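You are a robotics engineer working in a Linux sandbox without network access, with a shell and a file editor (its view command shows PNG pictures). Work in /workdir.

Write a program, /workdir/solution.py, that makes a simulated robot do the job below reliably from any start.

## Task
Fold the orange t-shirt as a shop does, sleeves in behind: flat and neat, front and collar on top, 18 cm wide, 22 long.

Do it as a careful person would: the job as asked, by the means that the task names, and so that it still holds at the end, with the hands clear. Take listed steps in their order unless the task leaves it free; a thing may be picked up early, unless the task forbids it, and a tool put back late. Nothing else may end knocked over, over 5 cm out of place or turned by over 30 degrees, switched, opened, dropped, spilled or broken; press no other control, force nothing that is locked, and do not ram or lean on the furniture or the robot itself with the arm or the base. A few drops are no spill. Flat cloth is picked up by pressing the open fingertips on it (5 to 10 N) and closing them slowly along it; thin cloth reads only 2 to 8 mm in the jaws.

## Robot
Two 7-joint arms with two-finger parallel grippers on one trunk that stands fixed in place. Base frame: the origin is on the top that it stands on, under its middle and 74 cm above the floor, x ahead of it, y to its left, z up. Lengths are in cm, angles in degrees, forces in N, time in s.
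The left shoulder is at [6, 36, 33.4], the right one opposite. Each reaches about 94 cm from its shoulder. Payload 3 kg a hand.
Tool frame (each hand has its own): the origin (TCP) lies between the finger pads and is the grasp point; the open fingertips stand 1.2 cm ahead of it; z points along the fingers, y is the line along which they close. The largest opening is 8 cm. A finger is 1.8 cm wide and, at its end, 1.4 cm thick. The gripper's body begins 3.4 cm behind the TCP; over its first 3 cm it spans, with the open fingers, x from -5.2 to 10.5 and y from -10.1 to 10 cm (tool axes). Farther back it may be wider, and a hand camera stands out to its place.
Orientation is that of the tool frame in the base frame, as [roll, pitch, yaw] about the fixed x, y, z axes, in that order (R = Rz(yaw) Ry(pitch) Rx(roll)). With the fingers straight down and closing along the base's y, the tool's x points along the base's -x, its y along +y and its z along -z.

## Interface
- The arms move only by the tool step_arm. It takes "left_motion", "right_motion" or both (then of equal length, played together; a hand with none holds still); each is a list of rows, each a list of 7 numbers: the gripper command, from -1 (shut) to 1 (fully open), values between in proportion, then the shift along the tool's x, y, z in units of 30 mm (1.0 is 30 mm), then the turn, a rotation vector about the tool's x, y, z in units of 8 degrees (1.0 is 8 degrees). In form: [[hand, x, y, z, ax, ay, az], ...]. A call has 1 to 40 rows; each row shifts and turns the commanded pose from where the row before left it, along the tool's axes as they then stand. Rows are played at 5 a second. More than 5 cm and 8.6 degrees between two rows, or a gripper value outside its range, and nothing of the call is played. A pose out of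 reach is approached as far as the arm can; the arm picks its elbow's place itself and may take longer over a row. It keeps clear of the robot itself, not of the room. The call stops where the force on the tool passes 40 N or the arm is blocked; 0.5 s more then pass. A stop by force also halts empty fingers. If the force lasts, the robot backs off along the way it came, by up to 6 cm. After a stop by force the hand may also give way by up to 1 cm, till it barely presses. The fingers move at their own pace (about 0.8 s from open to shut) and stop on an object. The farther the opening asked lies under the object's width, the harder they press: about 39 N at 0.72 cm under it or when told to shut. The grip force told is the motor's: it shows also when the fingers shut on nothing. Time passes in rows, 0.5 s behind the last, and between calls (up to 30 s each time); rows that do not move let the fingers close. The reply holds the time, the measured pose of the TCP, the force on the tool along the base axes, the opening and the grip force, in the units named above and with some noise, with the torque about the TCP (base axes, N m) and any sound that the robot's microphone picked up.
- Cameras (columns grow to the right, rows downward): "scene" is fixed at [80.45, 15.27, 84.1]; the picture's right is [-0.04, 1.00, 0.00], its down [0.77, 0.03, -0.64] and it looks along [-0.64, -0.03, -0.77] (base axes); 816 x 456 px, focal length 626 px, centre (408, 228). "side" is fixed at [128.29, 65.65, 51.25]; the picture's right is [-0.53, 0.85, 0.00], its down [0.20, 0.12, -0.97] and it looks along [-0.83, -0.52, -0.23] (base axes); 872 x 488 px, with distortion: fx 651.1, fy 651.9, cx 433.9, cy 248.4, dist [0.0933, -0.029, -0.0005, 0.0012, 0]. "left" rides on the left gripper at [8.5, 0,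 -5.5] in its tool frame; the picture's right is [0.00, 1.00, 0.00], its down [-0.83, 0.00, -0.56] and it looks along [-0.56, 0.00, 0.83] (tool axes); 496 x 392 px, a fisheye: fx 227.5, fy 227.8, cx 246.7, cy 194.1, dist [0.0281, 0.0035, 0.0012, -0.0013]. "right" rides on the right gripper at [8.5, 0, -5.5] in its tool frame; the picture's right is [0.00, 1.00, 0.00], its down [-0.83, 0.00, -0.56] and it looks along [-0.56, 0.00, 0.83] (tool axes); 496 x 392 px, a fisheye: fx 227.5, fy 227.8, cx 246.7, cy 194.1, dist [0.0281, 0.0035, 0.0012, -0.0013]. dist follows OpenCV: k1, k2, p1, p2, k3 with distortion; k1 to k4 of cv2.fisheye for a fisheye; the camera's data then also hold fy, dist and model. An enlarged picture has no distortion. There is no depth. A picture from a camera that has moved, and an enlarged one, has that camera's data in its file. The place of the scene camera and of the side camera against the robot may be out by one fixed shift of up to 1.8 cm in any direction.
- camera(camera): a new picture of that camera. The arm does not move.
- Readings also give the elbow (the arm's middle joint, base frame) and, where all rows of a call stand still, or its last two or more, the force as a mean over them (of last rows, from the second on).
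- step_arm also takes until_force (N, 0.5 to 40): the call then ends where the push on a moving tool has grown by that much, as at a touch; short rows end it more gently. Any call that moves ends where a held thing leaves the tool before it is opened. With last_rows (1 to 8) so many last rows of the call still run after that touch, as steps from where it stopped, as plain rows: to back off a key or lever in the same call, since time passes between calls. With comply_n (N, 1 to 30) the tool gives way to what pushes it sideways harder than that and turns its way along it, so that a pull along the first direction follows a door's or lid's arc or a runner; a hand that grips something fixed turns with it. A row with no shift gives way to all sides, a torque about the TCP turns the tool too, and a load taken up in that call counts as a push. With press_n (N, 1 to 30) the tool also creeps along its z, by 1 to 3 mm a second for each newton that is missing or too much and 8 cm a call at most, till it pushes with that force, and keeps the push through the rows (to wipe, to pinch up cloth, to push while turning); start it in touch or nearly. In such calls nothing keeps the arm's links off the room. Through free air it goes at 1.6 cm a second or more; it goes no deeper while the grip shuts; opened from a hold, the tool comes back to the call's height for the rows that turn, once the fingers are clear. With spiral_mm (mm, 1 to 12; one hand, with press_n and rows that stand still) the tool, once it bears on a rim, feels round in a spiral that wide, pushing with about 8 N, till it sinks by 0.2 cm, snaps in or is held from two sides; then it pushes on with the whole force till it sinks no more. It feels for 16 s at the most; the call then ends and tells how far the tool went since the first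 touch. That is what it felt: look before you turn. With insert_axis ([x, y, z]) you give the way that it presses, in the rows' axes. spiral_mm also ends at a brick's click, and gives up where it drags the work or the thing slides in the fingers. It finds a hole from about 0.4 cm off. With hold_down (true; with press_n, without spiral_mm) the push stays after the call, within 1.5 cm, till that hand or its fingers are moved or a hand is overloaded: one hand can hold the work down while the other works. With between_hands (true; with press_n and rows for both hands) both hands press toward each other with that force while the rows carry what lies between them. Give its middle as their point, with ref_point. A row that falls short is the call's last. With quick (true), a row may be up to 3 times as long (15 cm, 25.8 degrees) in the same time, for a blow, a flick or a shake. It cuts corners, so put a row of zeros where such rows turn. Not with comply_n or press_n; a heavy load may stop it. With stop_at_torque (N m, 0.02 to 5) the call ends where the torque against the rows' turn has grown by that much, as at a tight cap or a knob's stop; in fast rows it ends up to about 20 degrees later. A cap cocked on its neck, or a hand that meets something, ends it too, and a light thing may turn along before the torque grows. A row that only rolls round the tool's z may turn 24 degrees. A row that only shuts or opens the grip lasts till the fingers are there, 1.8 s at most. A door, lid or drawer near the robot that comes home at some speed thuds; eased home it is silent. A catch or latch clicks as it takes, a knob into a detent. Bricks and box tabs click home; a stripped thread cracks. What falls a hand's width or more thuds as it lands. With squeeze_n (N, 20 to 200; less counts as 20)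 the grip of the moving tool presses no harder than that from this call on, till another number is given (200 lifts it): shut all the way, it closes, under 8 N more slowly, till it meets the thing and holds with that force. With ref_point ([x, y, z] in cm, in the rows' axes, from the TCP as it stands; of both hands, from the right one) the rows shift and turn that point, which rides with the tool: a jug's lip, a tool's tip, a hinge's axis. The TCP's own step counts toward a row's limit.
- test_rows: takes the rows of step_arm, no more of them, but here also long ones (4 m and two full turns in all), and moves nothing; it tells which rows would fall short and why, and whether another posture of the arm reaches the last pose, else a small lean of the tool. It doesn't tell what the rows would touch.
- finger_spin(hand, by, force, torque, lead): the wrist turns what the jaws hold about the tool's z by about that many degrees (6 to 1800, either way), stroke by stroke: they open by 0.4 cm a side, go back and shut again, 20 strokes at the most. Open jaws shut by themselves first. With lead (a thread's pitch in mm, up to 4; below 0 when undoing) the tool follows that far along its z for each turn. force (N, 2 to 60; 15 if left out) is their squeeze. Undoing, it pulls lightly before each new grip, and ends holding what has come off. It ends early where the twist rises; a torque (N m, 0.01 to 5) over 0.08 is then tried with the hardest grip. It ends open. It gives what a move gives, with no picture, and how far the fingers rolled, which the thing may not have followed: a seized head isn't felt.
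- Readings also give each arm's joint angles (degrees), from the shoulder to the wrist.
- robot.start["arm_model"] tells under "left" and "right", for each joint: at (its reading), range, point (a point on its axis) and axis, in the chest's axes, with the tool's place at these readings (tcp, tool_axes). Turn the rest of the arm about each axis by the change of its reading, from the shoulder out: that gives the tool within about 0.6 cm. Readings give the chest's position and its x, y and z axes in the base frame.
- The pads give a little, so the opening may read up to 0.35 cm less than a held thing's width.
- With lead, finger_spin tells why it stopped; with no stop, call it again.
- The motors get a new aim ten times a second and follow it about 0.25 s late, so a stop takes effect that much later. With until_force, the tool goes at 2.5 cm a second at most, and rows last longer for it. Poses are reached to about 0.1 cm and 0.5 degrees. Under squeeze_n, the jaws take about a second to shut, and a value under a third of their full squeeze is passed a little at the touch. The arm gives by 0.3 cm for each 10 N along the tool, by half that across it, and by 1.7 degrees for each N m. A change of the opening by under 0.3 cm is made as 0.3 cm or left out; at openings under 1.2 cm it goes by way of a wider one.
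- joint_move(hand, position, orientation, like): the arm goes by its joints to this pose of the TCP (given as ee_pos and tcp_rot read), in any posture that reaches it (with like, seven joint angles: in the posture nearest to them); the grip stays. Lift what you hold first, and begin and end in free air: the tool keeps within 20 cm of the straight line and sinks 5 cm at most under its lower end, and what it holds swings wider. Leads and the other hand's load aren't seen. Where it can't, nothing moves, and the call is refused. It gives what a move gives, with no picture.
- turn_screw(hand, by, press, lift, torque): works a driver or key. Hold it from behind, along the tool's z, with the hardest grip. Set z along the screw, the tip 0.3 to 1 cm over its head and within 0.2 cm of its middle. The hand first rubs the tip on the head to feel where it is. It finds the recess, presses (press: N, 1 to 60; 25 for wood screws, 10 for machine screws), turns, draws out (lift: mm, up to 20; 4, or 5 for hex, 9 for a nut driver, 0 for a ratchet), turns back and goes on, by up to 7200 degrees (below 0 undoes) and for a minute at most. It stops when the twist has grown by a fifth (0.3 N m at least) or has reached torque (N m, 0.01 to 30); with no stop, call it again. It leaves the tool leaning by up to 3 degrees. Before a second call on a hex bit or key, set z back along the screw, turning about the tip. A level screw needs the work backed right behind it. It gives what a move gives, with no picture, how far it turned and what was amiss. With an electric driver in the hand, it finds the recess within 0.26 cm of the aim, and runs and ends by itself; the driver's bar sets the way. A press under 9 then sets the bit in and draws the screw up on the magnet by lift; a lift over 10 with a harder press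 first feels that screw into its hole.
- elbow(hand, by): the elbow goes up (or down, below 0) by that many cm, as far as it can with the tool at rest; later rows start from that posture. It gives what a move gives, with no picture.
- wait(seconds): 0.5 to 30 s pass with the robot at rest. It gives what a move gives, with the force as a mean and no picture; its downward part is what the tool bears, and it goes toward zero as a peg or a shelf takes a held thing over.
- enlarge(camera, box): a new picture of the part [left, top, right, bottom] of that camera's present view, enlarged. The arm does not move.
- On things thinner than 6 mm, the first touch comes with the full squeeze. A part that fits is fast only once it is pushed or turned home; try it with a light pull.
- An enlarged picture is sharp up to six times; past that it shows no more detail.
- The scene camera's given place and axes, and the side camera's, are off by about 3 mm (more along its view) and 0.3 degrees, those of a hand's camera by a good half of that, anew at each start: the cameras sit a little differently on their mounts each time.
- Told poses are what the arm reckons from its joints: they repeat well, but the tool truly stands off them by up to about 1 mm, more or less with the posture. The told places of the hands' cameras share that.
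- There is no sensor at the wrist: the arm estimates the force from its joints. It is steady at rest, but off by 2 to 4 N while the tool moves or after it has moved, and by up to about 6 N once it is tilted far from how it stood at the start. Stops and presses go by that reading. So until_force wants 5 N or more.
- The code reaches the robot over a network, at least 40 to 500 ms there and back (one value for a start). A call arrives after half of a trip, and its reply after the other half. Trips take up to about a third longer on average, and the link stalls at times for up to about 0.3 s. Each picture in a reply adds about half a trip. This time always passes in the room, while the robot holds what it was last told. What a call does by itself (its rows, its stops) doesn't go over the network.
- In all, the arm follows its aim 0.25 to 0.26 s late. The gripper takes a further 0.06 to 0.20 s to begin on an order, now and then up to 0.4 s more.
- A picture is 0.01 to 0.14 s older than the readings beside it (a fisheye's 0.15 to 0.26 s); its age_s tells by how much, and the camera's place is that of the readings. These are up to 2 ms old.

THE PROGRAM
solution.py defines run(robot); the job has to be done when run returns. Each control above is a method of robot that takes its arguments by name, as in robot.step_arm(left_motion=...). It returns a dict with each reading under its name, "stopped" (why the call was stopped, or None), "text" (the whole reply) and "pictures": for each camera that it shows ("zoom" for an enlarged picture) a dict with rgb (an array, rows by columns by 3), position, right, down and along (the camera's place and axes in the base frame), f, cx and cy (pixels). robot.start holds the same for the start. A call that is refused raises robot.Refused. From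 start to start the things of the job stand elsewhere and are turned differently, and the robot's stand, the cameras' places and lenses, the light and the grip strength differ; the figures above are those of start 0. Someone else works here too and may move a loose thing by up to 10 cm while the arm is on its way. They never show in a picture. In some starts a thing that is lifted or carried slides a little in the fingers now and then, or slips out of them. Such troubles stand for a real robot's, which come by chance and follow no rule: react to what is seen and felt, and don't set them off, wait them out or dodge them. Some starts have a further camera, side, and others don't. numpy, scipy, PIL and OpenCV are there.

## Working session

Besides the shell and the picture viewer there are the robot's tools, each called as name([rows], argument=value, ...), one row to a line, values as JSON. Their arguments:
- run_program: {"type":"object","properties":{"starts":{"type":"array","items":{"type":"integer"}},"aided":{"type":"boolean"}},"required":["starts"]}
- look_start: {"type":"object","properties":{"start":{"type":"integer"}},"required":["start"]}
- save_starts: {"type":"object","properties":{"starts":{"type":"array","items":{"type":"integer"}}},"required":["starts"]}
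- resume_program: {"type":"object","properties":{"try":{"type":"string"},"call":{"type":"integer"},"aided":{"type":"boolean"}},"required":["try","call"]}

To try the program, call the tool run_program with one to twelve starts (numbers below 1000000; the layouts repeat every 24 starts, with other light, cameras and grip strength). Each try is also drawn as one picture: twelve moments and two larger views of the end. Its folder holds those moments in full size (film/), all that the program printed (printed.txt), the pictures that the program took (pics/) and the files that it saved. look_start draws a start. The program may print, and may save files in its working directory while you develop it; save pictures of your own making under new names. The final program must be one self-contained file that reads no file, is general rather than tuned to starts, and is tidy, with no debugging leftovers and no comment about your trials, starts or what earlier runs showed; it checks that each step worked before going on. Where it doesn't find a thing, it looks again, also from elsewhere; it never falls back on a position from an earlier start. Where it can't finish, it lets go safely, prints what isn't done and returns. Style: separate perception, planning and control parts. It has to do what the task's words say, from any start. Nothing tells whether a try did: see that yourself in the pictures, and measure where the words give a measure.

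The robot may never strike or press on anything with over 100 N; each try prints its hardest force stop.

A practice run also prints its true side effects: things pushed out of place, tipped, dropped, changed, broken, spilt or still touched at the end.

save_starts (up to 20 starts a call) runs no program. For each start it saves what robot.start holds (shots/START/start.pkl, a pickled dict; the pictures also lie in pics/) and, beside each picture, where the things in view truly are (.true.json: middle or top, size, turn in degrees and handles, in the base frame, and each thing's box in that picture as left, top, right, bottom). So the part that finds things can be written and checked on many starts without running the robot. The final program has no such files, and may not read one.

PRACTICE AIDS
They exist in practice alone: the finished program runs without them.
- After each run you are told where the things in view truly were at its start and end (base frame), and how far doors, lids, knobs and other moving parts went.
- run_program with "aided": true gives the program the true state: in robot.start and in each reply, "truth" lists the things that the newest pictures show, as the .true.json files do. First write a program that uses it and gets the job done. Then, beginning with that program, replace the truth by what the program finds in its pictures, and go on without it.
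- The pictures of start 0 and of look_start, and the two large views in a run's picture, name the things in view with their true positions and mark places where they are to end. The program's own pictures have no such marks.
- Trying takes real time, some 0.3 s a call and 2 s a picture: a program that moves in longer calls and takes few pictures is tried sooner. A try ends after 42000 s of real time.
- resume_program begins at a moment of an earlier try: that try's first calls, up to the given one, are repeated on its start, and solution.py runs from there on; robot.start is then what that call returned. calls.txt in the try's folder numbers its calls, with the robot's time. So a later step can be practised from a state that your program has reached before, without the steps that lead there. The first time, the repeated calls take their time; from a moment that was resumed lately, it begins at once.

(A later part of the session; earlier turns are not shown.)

```bash
cd /workdir && ls && wc -l src/* dev/* && cat build.sh
```

```text
__pycache__
bak
build.sh
dev
pics
runs
shots
solution.py
src
start0
tmp
    70 src/a_base.py
    69 src/b_view.py
   186 src/c_scene.py
   130 src/d_shirt.py
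    48 src/e_arm.py
   152 src/f_motion.py
   121 src/g_strokes.py
   105 src/h_steps.py
   294 src/i_control.py
   181 src/j_job.py
    10 dev/all_looks.py
    18 dev/brief.py
    58 dev/cam.py
    58 dev/ctl0.py
    17 dev/draw.py
    15 dev/e1.py
    30 dev/e2.py
    27 dev/e3.py
    21 dev/e4.py
    16 dev/gap.py
    10 dev/grips.py
    17 dev/heap.npy
    42 dev/kin.py
     6 dev/load.py
    31 dev/logged.py
    27 dev/looks.py
    65 dev/mock.py
    93 dev/old_g.txt
   236 dev/old_h.txt
     9 dev/sheet.py
    20 dev/story.py
     8 dev/sub.py
     9 dev/util.py
    20 dev/why.py
   186 dev/x1.py
   145 dev/x2.py
    61 dev/x3.py
     9 dev/zoom.py
  2620 total
#!/bin/sh
# build.sh [extra dev files]: joins src (and the dev files) into solution.py
cd /workdir; cat src/*.py "$@" > solution.py; python3 -m py_compile solution.py && wc -l solution.py
```

```bash
cd /workdir && cat src/a_base.py src/b_*.py src/c_scene.py
```

```text
"""Fold a crumpled t-shirt the way a shop does, with two arms."""
import contextlib
import itertools
from dataclasses import dataclass, replace

import cv2
import numpy as np
from scipy import ndimage
from scipy.spatial.transform import Rotation as Rot

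SIDES = ("left", "right")
SIGN = {"left": 1.0, "right": -1.0}
OTHER = {"left": "right", "right": "left"}
UP = np.array([0.0, 0.0, 1.0])


class Trouble(Exception):
    """A step could not be planned, or did not go as planned."""


class Lost(Trouble):
    """The fingers did not get the cloth, or did not keep it."""


class GiveUp(Exception):
    """The job cannot be finished."""


def norm(v):
    return np.linalg.norm(v, axis=-1)


def unit(v):
    v = np.asarray(v, float)
    return v / (norm(v)[..., None] + 1e-12)


def at(xy, z):
    return np.array([xy[0], xy[1], z], float)


def bearing(v):
    return float(np.degrees(np.arctan2(v[1], v[0])))


def toward(degrees):
    a = np.radians(degrees)
    return np.stack([np.cos(a), np.sin(a)], -1)


def left_of(v):
    v = np.asarray(v, float)
    return np.stack([-v[..., 1], v[..., 0]], -1)


def wrap(degrees, period=360.0):
    return (degrees + period / 2) % period - period / 2


def turn(rotvec):
    v = np.asarray(rotvec, float)
    return Rot.from_rotvec(v.reshape(-1, 3)).as_matrix().reshape(*v.shape, 3)


def turn_between(start, end):
    """Rotation vectors, in base axes, that take the orientations `start` to `end`."""
    m = end @ np.swapaxes(start, -1, -2)
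    return Rot.from_matrix(m.reshape(-1, 3, 3)).as_rotvec().reshape(m.shape[:-1])


class View:
    """A picture with its camera: maps between pixels and the base frame. An enlarged one is part of a `whole`."""

    def __init__(self, pic, whole=None):
        self.whole = whole or self
        self.rgb = np.ascontiguousarray(pic["rgb"], dtype=np.uint8)
        self.pos = np.array(pic["position"], float)
        self.axes = np.array([pic["right"], pic["down"], pic["along"]], float)
        self.focal = np.array([pic["f"], pic.get("fy") or pic["f"]], float)
        self.centre = np.array([pic["cx"], pic["cy"]], float)
        self.model = pic.get("model")
        self.dist = np.array(pic["dist"], float) if self.model else None

    def project(self, pts):
        """Pixels of base-frame points, and which of them fall inside the picture."""
        c = (np.asarray(pts, float) - self.pos) @ self.axes.T
        if self.model == "fisheye":
            r = np.hypot(c[..., 0], c[..., 1]) + 1e-9
            t = np.arctan2(r, c[..., 2])
            xy = c[..., :2] * (t * np.polyval([*self.dist[::-1], 1], t * t) / r)[..., None]
            ok = t < 1.12
        else:
            xy = c[..., :2] / np.maximum(c[..., 2:], 1e-3)
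            r2 = (xy ** 2).sum(-1)
            ok = (c[..., 2] > 0) & (r2 < (1.0 if self.model else 25.0))
            if self.model:
                xy = xy * (1 + self.dist[0] * r2 + self.dist[1] * r2 * r2)[..., None]
        px = xy * self.focal + self.centre
        h, w = self.rgb.shape[:2]
        ok = ok & (px[..., 0] >= 0) & (px[..., 0] <= w - 1) & (px[..., 1] >= 0) & (px[..., 1] <= h - 1)
        return px, ok

    def behind_gripper(self, pts):
        """Which points the open fingers or the palm hide from their hand's camera."""
        x, y = np.moveaxis((self.whole.project(pts)[0] - self.whole.centre) / self.whole.focal, -1, 0)
        return (y > 0.55) | ((y > 0.22) & (np.abs(x) > 0.3))

    def box(self, xy, margin):
        """The part of the picture that shows these points of the table, with a margin round them."""
        around = (xy[:, None] + margin * toward(np.arange(0, 360, 45))).reshape(-1, 2)
        px, size = self.project(np.column_stack([around, np.zeros(len(around))]))[0], self.rgb.shape[1::-1]
        return np.clip([px.min(0), px.max(0)], 0, size).astype(int).ravel().tolist()

    def rays(self, px):
        """Unit directions, in the base frame, of the rays through these pixels."""
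        xy = (np.asarray(px, float) - self.centre) / self.focal
        rd = np.hypot(xy[..., 0], xy[..., 1]) + 1e-9
        t = rd
        if self.model == "fisheye":
            for _ in range(6):
                t = rd / np.polyval([*self.dist[::-1], 1], t * t)
        else:
            for _ in range(6 if self.model else 0):
                t = rd / (1 + self.dist[0] * t ** 2 + self.dist[1] * t ** 4)
            t = np.arctan(t)
        c = np.concatenate([xy * (np.sin(t) / rd)[..., None], np.cos(t)[..., None]], -1)
        return c @ self.axes

    def on_level(self, px, z=0.0):
        d = self.rays(px)
        return self.pos + d * ((z - self.pos[2]) / d[..., 2])[..., None]

    def sample(self, pts, image=None):
        px, ok = self.project(pts)
        px = np.clip(px, -9999, 9999).astype(np.float32)
        out = cv2.remap(self.rgb if image is None else image, px[..., 0], px[..., 1], cv2.INTER_LINEAR)
        return out, ok




CELL = 0.25
CORNER = np.array([-8.0, -48.0])
GRID = np.stack(np.meshgrid(np.arange(-8, 66, CELL), np.arange(-48, 48, CELL), indexing="ij"), -1)
CLOTH_LEVEL = 0.5
FARTHEST = 60.0


def lookup(image, xy):
    """Values of a table map at points of the table."""
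    cells = (np.asarray(xy, float) - CORNER) / CELL
    values = ndimage.map_coordinates(image, cells.reshape(-1, 2).T, output=float, order=1, mode="nearest")
    return values.reshape(cells.shape[:-1])


def morph(mask, operation, radius):
    disc = cv2.getStructuringElement(cv2.MORPH_ELLIPSE, (2 * round(radius / CELL) + 1,) * 2)
    return cv2.morphologyEx(mask.astype(np.uint8), operation, disc) > 0


def local_mean(values, where, radius):
    total, weight = (cv2.GaussianBlur(np.float32(m), (0, 0), radius / CELL) for m in (values * where, where))
    return total / (weight + 1e-3)


def largest_blob(mask):
    labels, count = ndimage.label(mask)
    return labels == 1 + np.argmax(np.bincount(labels.ravel())[1:]) if count else mask


def depth_map(mask):
    """Distance to the mask's outline, positive inside."""
    inside, outside = ndimage.distance_transform_edt(mask), ndimage.distance_transform_edt(~mask)
    return CELL * np.where(mask, inside - 0.5, 0.5 - outside)


def trace(mask):
    """Points round the mask's outline, one cell apart."""
    contours, _ = cv2.findContours(mask.astype(np.uint8), cv2.RETR_EXTERNAL, cv2.CHAIN_APPROX_NONE)
    ring = smoothed(contours[0][:, 0, ::-1] * CELL + CORNER, 0.2)
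    ring = np.vstack([ring, ring[:1]])
    walked = np.r_[0, np.cumsum(norm(np.diff(ring, axis=0)))]
    return np.column_stack([np.interp(np.arange(0, walked[-1], CELL), walked, c) for c in ring.T])


def smoothed(values, length, order=0):
    """Values along an outline, averaged over about that length."""
    return ndimage.gaussian_filter1d(np.asarray(values, float), length / CELL, axis=0, order=order, mode="wrap")


def stitch_contrast(view, outline, normals):
    """How dark a line runs beside each point of the outline, where hem, cuffs and collar have their stitches."""
    across = np.arange(-2.5, 4.5, 0.07)
    points = smoothed(outline, 0.75)[:, None] + across[:, None] * normals[:, None]
    points = np.dstack([points, np.full(points.shape[:2], CLOTH_LEVEL)])
    rgb, inside = view.sample(points, cv2.GaussianBlur(view.rgb.astype(np.float32), (0, 0), view.focal[0] / 900))
    seen = inside.all(1) & ~view.behind_gripper(points).any(1)
    if not seen.any():
        return np.zeros(len(outline))
    warmth = smoothed(np.log((rgb[..., 0] + 4) / (rgb[..., 2] + 4)), 0.25)
    split = (np.median(warmth[seen][:, across < -1]) + np.median(warmth[seen][:, across > 1])) / 2
    border = smoothed(np.argmin(np.cumsum((warmth[:, across < 1.7] > split) - 0.5, 1), 1), 0.25)
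    rows, columns = np.mgrid[:len(outline), 11:31]
    light = ndimage.map_coordinates(np.log(rgb[..., :2].sum(-1) + 8), [rows, border[:, None] + columns], order=1)
    light = smoothed(ndimage.gaussian_filter1d(light, 0.7), 0.4)
    dips = ndimage.maximum_filter1d(np.minimum(light[:, :-8], light[:, 8:]) - light[:, 4:-4], 3)
    return smoothed(np.clip(dips[:, 1:-1], -0.01, 0.07), 0.75).max(1) * seen


class TableMap:
    """One hand camera's picture laid out on the table, with how much each cell is coloured like the cloth."""

    def __init__(self, view, level=CLOTH_LEVEL):
        ground = np.dstack([GRID, np.full(GRID.shape[:2], level)])
        rgb, inside = view.sample(ground, cv2.GaussianBlur(view.rgb.astype(np.float32), (0, 0), 0.6))
        self.seen = inside & ~view.behind_gripper(ground)
        self.light = np.log(rgb + 4)
        warmth = self.light[..., 0] - self.light[..., 2]
        table, cloth = self._levels(warmth[self.seen & (np.abs(GRID - [25, 0]) < [16, 28]).all(-1)])
        self.warmth = (warmth - table) / max(cloth - table, 0.4)

    @staticmethod
    def _levels(warmth):
        """Typical warmth of the table and of the cloth."""
        low, high = np.percentile(warmth, [25, 97])
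        for _ in range(6):
            split = (low + high) / 2
            low, high = np.median(warmth[warmth <= split]), np.median(warmth[warmth >= split])
        return low, high

    def edge(self):
        """How far ahead the table ends: there the hue changes all along a line."""
        bare = self.seen & (np.abs(GRID[..., 1]) < 36) & (self.warmth < 0.5)
        hue = self.light - self.light.mean(-1, keepdims=True)
        change, both = norm(hue[8:] - hue[:-8]), bare[8:] & bare[:-8]
        changed = (both & (change > 0.12)).sum(1) > 0.6 * both.sum(1) + 10
        x = GRID[4:-4, 0, 0]
        found = x[changed & (x > 30) & (x < FARTHEST)]
        return found[found < found[0] + 2.1].mean() if len(found) else FARTHEST

    def cloth(self, edge):
        """Masks of the whole shirt and of the white print on its front."""
        on_table = self.seen & (GRID[..., 0] < edge - 0.5)
        bare = on_table & (self.warmth > -0.6) & ~morph(self.warmth > 0.55, cv2.MORPH_DILATE, 1.5)
        warmth = self.warmth - np.minimum(local_mean(self.warmth, bare, 5.0), 0.05)
        orange = largest_blob(morph(self.seen & (warmth > 0.5), cv2.MORPH_OPEN, 0.5))
        bright = self.light[..., 1] > local_mean(self.light[..., 1], orange, 2.0) + 0.25
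        labels, _ = ndimage.label(on_table & bright & (warmth < -0.1))
        near, white = morph(orange, cv2.MORPH_DILATE, 1.25), np.zeros_like(orange)
        for blob in (labels == i for i in np.unique(labels[near]) if i):
            rim = blob & ~ndimage.binary_erosion(blob)
            white |= blob & (near[rim].mean() > 0.5)
        patch = morph(orange | white, cv2.MORPH_CLOSE, 0.75) & morph(white, cv2.MORPH_DILATE, 2.0)
        return ndimage.binary_fill_holes(orange | patch), white


class Scene:
    """The shirt on the table, mapped from pictures taken from above."""

    def __init__(self, views, level=CLOTH_LEVEL, edge=FARTHEST):
        self.maps = [TableMap(view, level) for view in views]
        self.edge = edge if edge < FARTHEST else min(m.edge() for m in self.maps)
        masks, prints = np.swapaxes([m.cloth(self.edge) for m in self.maps], 0, 1)
        seen = np.array([m.seen for m in self.maps])
        self.mask = largest_blob(morph((masks | ~seen).all(0) & masks.any(0), cv2.MORPH_OPEN, 0.5))
        self.print = prints.any(0) & self.mask
        self.face_up = self.print.sum() * CELL ** 2 > 10
        self.area = self.mask.sum() * CELL ** 2
        if self.area < 120:
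            raise Trouble("the shirt is not in view")
        self.centre = GRID[self.mask].mean(0)
        self.depth = depth_map(self.mask)
        self.outline = trace(self.mask)
        normals = unit(left_of(smoothed(self.outline, 0.75, order=1)))
        self.normals = normals * np.sign(lookup(self.depth, self.outline + normals).mean())
        self.stitched = np.zeros(len(self.outline))

    def quarters(self):
        """The outline in four parts, each worth an enlarged picture."""
        halves = np.array_split(self.outline[np.argsort(self.outline[:, 1])], 2)
        return [part for half in halves for part in np.array_split(half[np.argsort(half[:, 0])], 2)]

    def read_stitches(self, views):
        """Note, from 0 to 1, where the outline is a stitched edge of the shirt rather than a fold."""
        contrast = np.max([stitch_contrast(view, self.outline, self.normals) for view in views], 0)
        self.stitched = np.clip((contrast - 0.014) / 0.022, 0, 1)

    def between(self, first, second):
        """Indices of the outline along the shorter way from one index to another."""
        steps = int(wrap(second - first, len(self.outline)))
        return (first + np.sign(steps) * np.arange(abs(steps) + 1)) % len(self.outline)

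    def stitched_beside(self, index, near, far):
        """How much of the outline is stitched before and after an index, between two distances from it."""
        steps = np.arange(near / CELL, far / CELL).astype(int)
        return self.stitched.take([index - steps, index + steps], mode="wrap").mean(1)

    def agrees(self, view, point):
        """Whether a newer picture shows the cloth round that point where it was."""
        now, distance = TableMap(view), norm(GRID - point)
        warmth = now.light[..., 0] - now.light[..., 2]
        around = now.seen & (distance < 11) & self.shows(GRID) & ~morph(self.print, cv2.MORPH_DILATE, 1.5)
        cloth, table = around & (self.depth > 1.0), around & (self.depth < -2.0)
        if not (cloth.any() and table.any()):
            return True
        high, low = np.percentile(warmth[cloth], 60), np.percentile(warmth[table], 40)
        changed = (distance < 6) & np.where(warmth > (high + low) / 2, table, cloth)
        return high - low > 0.25 and changed.sum() * CELL ** 2 < 8

    def shows(self, points):
        """Which points lie on the table, where cloth would be seen."""
        return points[..., 0] < self.edge - 0.5

    def bluntness(self, points, radius=4.0):
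        """What part of a ring round each point is covered by cloth."""
        ring = np.asarray(points)[..., None, :] + radius * toward(np.arange(0, 360, 6))
        return np.clip(lookup(self.depth, ring) + 0.5, 0, 1).mean(-1)

    def tips(self):
        """Indices at which the outline juts out, sharpest first."""
        bluntness, found = (self.bluntness(self.outline) + self.bluntness(self.outline, 2.0)) / 2, []
        for i in np.argsort(bluntness):
            if bluntness[i] < 0.45 and (norm(self.outline[found] - self.outline[i]) > 4.5).all():
                found.append(i)
        return found
```

```bash
cd /workdir && cat src/d_shirt.py src/e_arm.py src/f_motion.py
```

```text
HALF_SHIRT = np.array([[0, 0], [15.5, 0], [15.8, 26], [19.8, 26], [24, 34.3], [13, 40.5], [4.5, 44.3], [0, 43.6]])
CREASED_HALF = np.array([[0, 0], [9, 0], [9, 42.3], [4.5, 44.3], [0, 43.6]])
HEM_WIDTH, FULL_LENGTH = 31.0, 44.3
WIDTH, LENGTH = 18.0, 22.0
INNER, OUTER = -1, 1


@dataclass
class Shirt:
    """A shirt that lies spread out: the middle of its hem, the way to its collar, and its folded sides.

    Its own coordinates are u, across it and away from the robot, and v, from the hem to the collar.
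    """
    hem: np.ndarray
    up: np.ndarray
    folded: frozenset = frozenset()
    misfit: float = 0.0

    @property
    def across(self):
        return left_of(self.up) * np.sign(left_of(self.up)[0] + 1e-9)

    def place(self, uv):
        return self.hem + np.asarray(uv, float) @ np.array([self.across, self.up])

    def local(self, xy):
        return (xy - self.hem) @ np.array([self.across, self.up]).T

    def polygon(self):
        """The corners of its outline, in its own coordinates."""
        inner, outer = (CREASED_HALF if side in self.folded else HALF_SHIRT for side in (INNER, OUTER))
        return np.vstack([outer, inner[::-1] * [-1, 1]])

    def rim(self):
        """Points along its outline, in its own coordinates."""
        corners = self.polygon()
        return np.concatenate([np.linspace(a, b, int(norm(b - a)) + 1)[:-1] for a, b in zip(corners, corners[1:])])

    def fitted(self, scene):
        """The pose next to this one in which its outline lies best on the scene's; the hem may be turned up."""
        rim = self.rim()
        u, v = np.abs(rim).T
        weights = np.select([v < 5, u > 16, u == WIDTH / 2], [0.0, 0.4, 2.0], 1.0)
        points, hem, angle = self.place(rim), self.hem, bearing(self.up)
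        for scale in np.geomspace(6, 0.8, 16):
            middle = points.mean(0)
            slope = np.stack([lookup(scene.depth, points + d) - lookup(scene.depth, points - d) for d in np.eye(2) / 2], 1)
            jac = np.column_stack([slope, (slope * left_of(points - middle)).sum(1)])
            off, counted = lookup(scene.depth, points), weights * (scene.shows(points) | (u < 16))
            trusted = jac.T * counted / (1 + (off / scale) ** 2) ** 2
            *shift, swing = -np.linalg.solve(trusted @ jac + np.diag([1, 1, 200]), trusted @ off)
            spin = turn(swing * UP)[:2, :2].T
            points, hem = ((p - middle) @ spin + middle + shift for p in (points, hem))
            angle += np.degrees(swing)
        shirt = Shirt(hem, toward(angle), self.folded)
        corners = self.polygon().astype(np.float32)
        outside = [-cv2.pointPolygonTest(corners, tuple(p), True) for p in shirt.local(scene.outline[::4])]
        shirt.misfit = np.average(np.minimum(np.abs(off), 6), weights=counted) + np.maximum(outside, 0).mean()
        return shirt

    def gaps(self, scene):
        """How far the cloth falls short of the outline: along the hem, the sides, and the top between the creases."""
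        rim = self.rim()
        points = self.place(rim)
        short = np.maximum(-lookup(scene.depth, points), 0) * scene.shows(points)
        u, v = np.abs(rim).T
        return np.array([short[part].max() for part in ((v < 0.5) & (u < 12), (v > 7) & (v < 22), (v > 38) & (u < 11))])

    def jutting(self, scene, side):
        """The corners of the lower and of the upper half on one side, and how far they lie past the crease."""
        u, v = self.local(scene.outline).T
        past = side * u - WIDTH / 2
        halves = [(v < 20, -0.6), (v >= 20, 0.6)]
        picks = [np.argmax(np.where(half, past + slant * v * (side not in self.folded), -99)) for half, slant in halves]
        return [(scene.outline[i], past[i]) for i in picks]


def find_shirt(scene, up):
    """The pose in which a shirt, spread out with its collar about that way, matches the scene best."""
    guesses = []
    for way in toward(bearing(up) + np.array([0, -12, 12])):
        top = ((scene.outline - scene.centre) @ way).max()
        guesses += [Shirt(scene.centre + (top - FULL_LENGTH) * way + aside * left_of(way), way) for aside in (-3, 0, 3)]
    return min((guess.fitted(scene) for guess in guesses), key=lambda shirt: shirt.misfit)


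def follow_shirt(scene, shirt, side):
    """The shirt's pose after a step that was to fold one side, and may have drawn it along."""
    guesses = [Shirt(shirt.place([drawn, 0]), shirt.up, folded)
               for drawn in (0, 4, 8) for folded in (shirt.folded | {side}, shirt.folded - {side})]
    shirt = min((guess.fitted(scene) for guess in guesses), key=lambda guess: guess.misfit)
    hem, _, top = shirt.gaps(scene)
    if hem > 10 or top > 5:
        raise Trouble("the shirt has lost its shape")
    return shirt


def packet_size(scene, up):
    """Width and length of the smallest rectangle round the shirt, whose collar lies about that way."""
    ways = toward(bearing(up) + np.arange(-20, 20.1))
    sizes = np.stack([np.ptp(scene.outline @ axes.T, axis=0) + CELL for axes in (left_of(ways), ways)], 1)
    return sizes[np.argmin(sizes.prod(1))]


def inward_of(scene, corners):
    normal = left_of(unit(corners[1] - corners[0]))
    return normal * np.sign(normal @ (scene.centre - corners[0]) + 1e-9)


def unlike_hem(scene, ends, up):
    """How much the outline between two tips differs from a hem, which is straight, stitched and has square corners.

    `up` is the way in which the collar is thought to lie, and as long as that guess is sure.
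    """
    corners = scene.outline[ends]
    width, inward = norm(corners[1] - corners[0]), inward_of(scene, corners)
    line = np.linspace(*corners, 15)[1:-1]
    sides = np.array([corner + step * inward for corner in corners for step in (4, 8, 12)])
    shape = (0.2 * max(HEM_WIDTH - 1 - width, 0) + 1.0 * max(width - HEM_WIDTH - 1, 0)
             + 1.2 * np.abs(lookup(scene.depth, line)).mean() + 0.5 * np.abs(lookup(scene.depth, sides)).mean())
    bare = max(0.8 - scene.stitched[scene.between(*ends)].mean(), 0)
    return shape + 5 * bare * (1 - norm(up)) + 4 * (norm(up) - inward @ up)


def like_cuff(scene, tip):
    """From 0 to 2: a short stitched edge ends at this tip, and it stands out far from the rest."""
    near, far = scene.stitched_beside(tip, 1, 7), scene.stitched_beside(tip, 11, 17)
    return (near * (1 - 0.5 * far)).max() + np.clip((0.42 - scene.bluntness(scene.outline[tip], 8.0)) / 0.2, 0, 1)
class Arm:
    """Kinematics and bulk of one arm. All methods work on many postures at once."""

    HAND = np.array([[0, -7.8, -5.5, 3.0], [0, 7.8, -5.5, 3.0], [0, -7.8, -9.5, 3.5], [0, 7.8, -9, 3.3],
                     [0, -3.2, -7.2, 3.9], [0, 3.2, -7.2, 3.9], [-3.6, 0, -6.3, 2.9], [9.1, 0, -7, 2.6],
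                     [5.5, 0, -8.7, 1.8], [-4.0, 4.3, -13.5, 3.9], [0, 0, -14, 4.8], [0, 0, -20, 4.8], [0, 0, -26, 5.0]])
    RADII = np.r_[HAND[:, 3], 6.0, 5.5, 5.5, 6.5, 6.5, 10.0, 8.0]

    def __init__(self, side, model, chest):
        self.sign = SIGN[side]
        self.start = np.radians(model["at"])
        self.points = np.array(model["point"]) + chest
        self.axes = unit(model["axis"])
        self.skew = [np.cross(np.eye(3), a) for a in self.axes]
        self.tcp = np.array(model["tcp"]) + chest
        self.tool = Rot.from_matrix(np.array(model["tool_axes"]).T).as_matrix()
        self.base = self.points[0, :2]

    def forward(self, q):
        """TCP, tool orientation, and a point and the direction of each joint axis."""
        rot, shift, points, axes = np.tile(np.eye(3), (len(q), 1, 1)), 0.0, [], []
        for axis, skew, point, angle in zip(self.axes, self.skew, self.points, (q - self.start).T[..., None, None]):
            points.append(rot @ point + shift)
            axes.append(rot @ axis)
            rot = rot @ (np.eye(3) + np.sin(angle) * skew + (1 - np.cos(angle)) * (skew @ skew))
            shift = points[-1] - rot @ point
        return rot @ self.tcp + shift, rot @ self.tool, np.stack(points, 1), np.stack(axes, 1)

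    def follow(self, q, pos, rot):
        """One step of least joint motion toward the poses, which is how the arm picks its posture."""
        tcp, tool, points, axes = self.forward(q)
        jac = np.concatenate([np.cross(axes, tcp[:, None] - points) / 100, axes], -1)
        twist = np.cross(tool, rot, axis=1).sum(-1) / 2
        error = np.concatenate([(pos - tcp) / 100, twist], -1)[..., None]
        step = (jac @ np.linalg.solve(np.swapaxes(jac, 1, 2) @ jac + 2e-5 * np.eye(6), error))[..., 0]
        return q + step / np.maximum(norm(step) / 0.7, 1)[:, None]

    def spheres(self, q):
        """TCP and the centres of the spheres that cover hand, forearm and upper arm."""
        tcp, tool, points, axes = self.forward(q)
        hand = tcp[:, None] + (self.HAND[:, :3] * [1, self.sign, 1]) @ np.swapaxes(tool, 1, 2)
        shoulder, elbow, wrist, aside = points[:, 1], points[:, 3], points[:, 5], -self.sign * axes[:, 5]
        back = axes[:, 4] * np.sign(((elbow - wrist) * axes[:, 4]).sum(-1, keepdims=True))
        links = [wrist, wrist + 7.5 * aside, wrist + 7 * aside + 10 * back, wrist + 3 * aside + 19 * back,
                 wrist + 29 * back, elbow, (shoulder + points[:, 2]) / 2]
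        return tcp, np.concatenate([hand, np.stack(links, 1)], 1)




TIP_AHEAD = 1.2
FINGERS_DOWN = np.diag([-1.0, 1.0, -1.0])


@dataclass
class Key:
    """A place that the fingertips pass, with the wished heading and lean of the hand there.

    `lean` points from the tips to the wrist, in degrees. `slack` tells how far place, heading and lean
    may cheaply differ from the wish. A `level` key keeps both fingertips at one height, a `tied` key
    keeps the orientation of the key before it, and `back` draws the hand back along its fingers.
    """
    tip: np.ndarray
    heading: float = 0.0
    lean: tuple = (0.0, 0.0)
    slack: tuple = (0.0, 25.0, 20.0)
    level: bool = False
    tied: bool = False
    back: float = 0.0


def orientation(angles):
    """Tool orientations for rows of heading and lean, in degrees."""
    heading, x, y = np.moveaxis(np.radians(angles), -1, 0)
    return turn(np.stack([-y, x, 0 * x], -1)) @ turn(heading[..., None] * UP) @ FINGERS_DOWN


def angles_of(rot, near):
    """Heading and lean of a tool orientation, with the heading taken next to `near`."""
    wrist = -rot[:, 2]
    lean = unit(wrist[:2]) * np.arccos(np.clip(wrist[2], -1, 1))
    upright = turn([lean[1], -lean[0], 0]) @ rot
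    return np.r_[near + wrap(bearing(-upright[:, 0]) - near), np.degrees(lean)]


def tool_pose(state):
    """TCP and orientation for states made of the fingertips' place, heading and lean."""
    rot = orientation(state[..., 3:])
    return state[..., :3] - TIP_AHEAD * rot[..., 2], rot


@dataclass
class Motion:
    """The states of both hands at the keys, with the plan's cost and its worst breach of a margin."""
    states: dict
    cost: float
    breach: float

    @property
    def safe(self):
        return self.breach < 1.0


class MotionPlanner:
    """Bends the hands' orientations along given keys till both arms keep clear of everything."""

    FIXED = np.array([[0, 0, 3, 5.4], [5, 0, 11, 3.8], [-1, 0, 11, 4.0]]
                     + [[2.6 - 0.26 * z, 0, z, 3.0] for z in range(18, 75, 7)]
                     + [[6, 36 * s, z, r] for s in (1, -1) for z, r in ((3, 10.0), (12, 11.0), (21, 11.0), (32, 15.0))])
    WALLS = (-25.0, 63.5)
    MARGIN = 2.0
    JOINT_MARGIN = np.radians(8.0)
    EASY = np.radians([[-150, 150], [-66, 95], [-150, 150], [20, 173], [-140, 140], [7, 172], [-204, 114]])

    def __init__(self, arms):
        self.arms = arms

    def plan(self, joints, states, keys, rounds=12):
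        """Gauss-Newton descent on the deviations from the wishes, from the given joints and hand states."""
        wish = np.array([[np.r_[k.tip, k.heading, k.lean] for k in keys[s]] for s in SIDES])
        slack = np.array([[np.repeat(k.slack, (3, 1, 2)) * (not k.tied) for k in keys[s]] for s in SIDES])
        free = np.flatnonzero(slack)
        start = np.array([states[s] for s in SIDES])
        spans = np.abs(np.diff(self._states(wish[None], start, keys)[0], axis=1))
        steps = np.ceil((spans / [7, 7, 7, 22, 15, 15]).max((0, 2)) + 1e-6).astype(int)
        x, best = self._first_guess(wish).ravel()[free] / slack.ravel()[free], None
        for stride in np.linspace(1.0, 0.4, rounds):
            off = np.zeros((len(free) + 1, slack.size))
            off[:, free] = x + np.vstack([np.zeros(len(free)), 0.01 * np.eye(len(free))])
            deviation = off.reshape(-1, *slack.shape) * slack
            path = self._states(wish + deviation, start, keys)
            breach = self._breaches(joints, path, steps)
            swing = np.diff(path[..., 3:], axis=2) - np.diff(self._states(wish[None], start, keys)[..., 3:], axis=2)
            terms = np.hstack([off[:, free], swing.reshape(len(off), -1) / 25, 3 * breach])
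            cost = (terms[0] ** 2).sum()
            if best and cost > best.cost:
                x = best_x + 0.35 * (x - best_x)
                continue
            best, best_x = Motion(dict(zip(SIDES, path[0, :, 1:])), cost, breach[0].max()), x
            jac = (terms[1:] - terms[0]) / 0.01
            step = -np.linalg.solve(jac @ jac.T + 0.5 * np.eye(len(x)), jac @ terms[0])
            if np.abs(step).max(initial=0) < 0.05:
                break
            x = x + step * min(1.0, stride / np.abs(step).max())
        return best

    def _first_guess(self, wish):
        """Near its own base a hand has to lean away from it, and far from it toward it."""
        away = wish[..., :2] - np.array([self.arms[s].base for s in SIDES])[:, None]
        lacking = 2.0 * (36 - norm(away)) - (wish[..., 4:] * unit(away)).sum(-1)
        guess = np.zeros_like(wish)
        outward = np.clip(lacking, 0, 50) * np.clip(1.4 - wish[..., 2] / 55, 0, 1)
        inward = np.clip(2.5 * (np.hypot(norm(away), wish[..., 2] - 10) - 72), 0, 40)
        guess[..., 4:] = unit(away) * (outward - inward)[..., None]
        return guess

    @staticmethod
    def _states(values, start, keys):
        path = np.concatenate([np.broadcast_to(start[:, None], (len(values), 2, 1, 6)), values], 2)
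        for hand, side in zip(np.moveaxis(path, 0, 2), SIDES):
            for before, state, key in zip(hand, hand[1:], keys[side]):
                if key.tied:
                    state[:, 3:] = before[:, 3:]
                if key.level:
                    along = toward(state[:, 3])
                    state[:, 4:] = along * (along * state[:, 4:]).sum(-1, keepdims=True)
                if key.back:
                    state[:, :3] -= key.back * orientation(state[:, 3:])[..., 2]
        return path

    def _breaches(self, joints, path, steps):
        """How much of each margin the arms use up on their way: 0 is none, 1 is all."""
        dense = np.concatenate([np.linspace(path[:, :, i], path[:, :, i + 1], n + 1)[1:] for i, n in enumerate(steps)])
        found, balls = [], []
        for hand, side in zip(np.moveaxis(dense, 2, 0), SIDES):
            arm, q, postures = self.arms[side], np.tile(joints[side], (len(path), 1)), []
            places, rots = tool_pose(hand)
            for pos, rot in zip(places, rots):
                q = arm.follow(arm.follow(q, pos, rot), pos, rot)
                postures.append(q)
            q = np.concatenate(postures)
            tcp, centres = arm.spheres(q)
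            outer, radii = centres[:, :-2], Arm.RADII
            gaps = [self._gaps(outer, self.FIXED[None, :, :3], self.FIXED[:, 3]) - radii[:-2],
                    np.minimum(centres[..., 0] - self.WALLS[0], self.WALLS[1] - centres[..., 0]) - radii,
                    outer[..., 2] - radii[:-2] + 0.5]
            found += [1 - np.hstack(gaps) / self.MARGIN, norm(tcp - places.reshape(-1, 3))[:, None] - 0.3,
                      (np.abs(np.sin(q[:, 1:2]) * np.sin(q[:, 2:3])) - 0.3) / 0.4,
                      1 - np.minimum(q - self.EASY[:, 0], self.EASY[:, 1] - q) / self.JOINT_MARGIN]
            balls.append(centres)
        found.append(1 - (self._gaps(*balls, Arm.RADII) - Arm.RADII - 0.8) / self.MARGIN)
        found = np.maximum(np.hstack(found), 0).reshape(len(dense), len(path), -1)
        return np.moveaxis(found, 0, 1)[:, found.any(1) | (np.arange(found.shape[2]) == 0)]

    @staticmethod
    def _gaps(points, centres, radii):
        """Distance from each point to the nearest of the spheres."""
        square = ((points ** 2).sum(-1)[..., None] + (centres ** 2).sum(-1)[:, None]
                  - 2 * points @ np.swapaxes(centres, 1, 2))
        return (np.sqrt(np.abs(square)) - radii).min(-1)
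```

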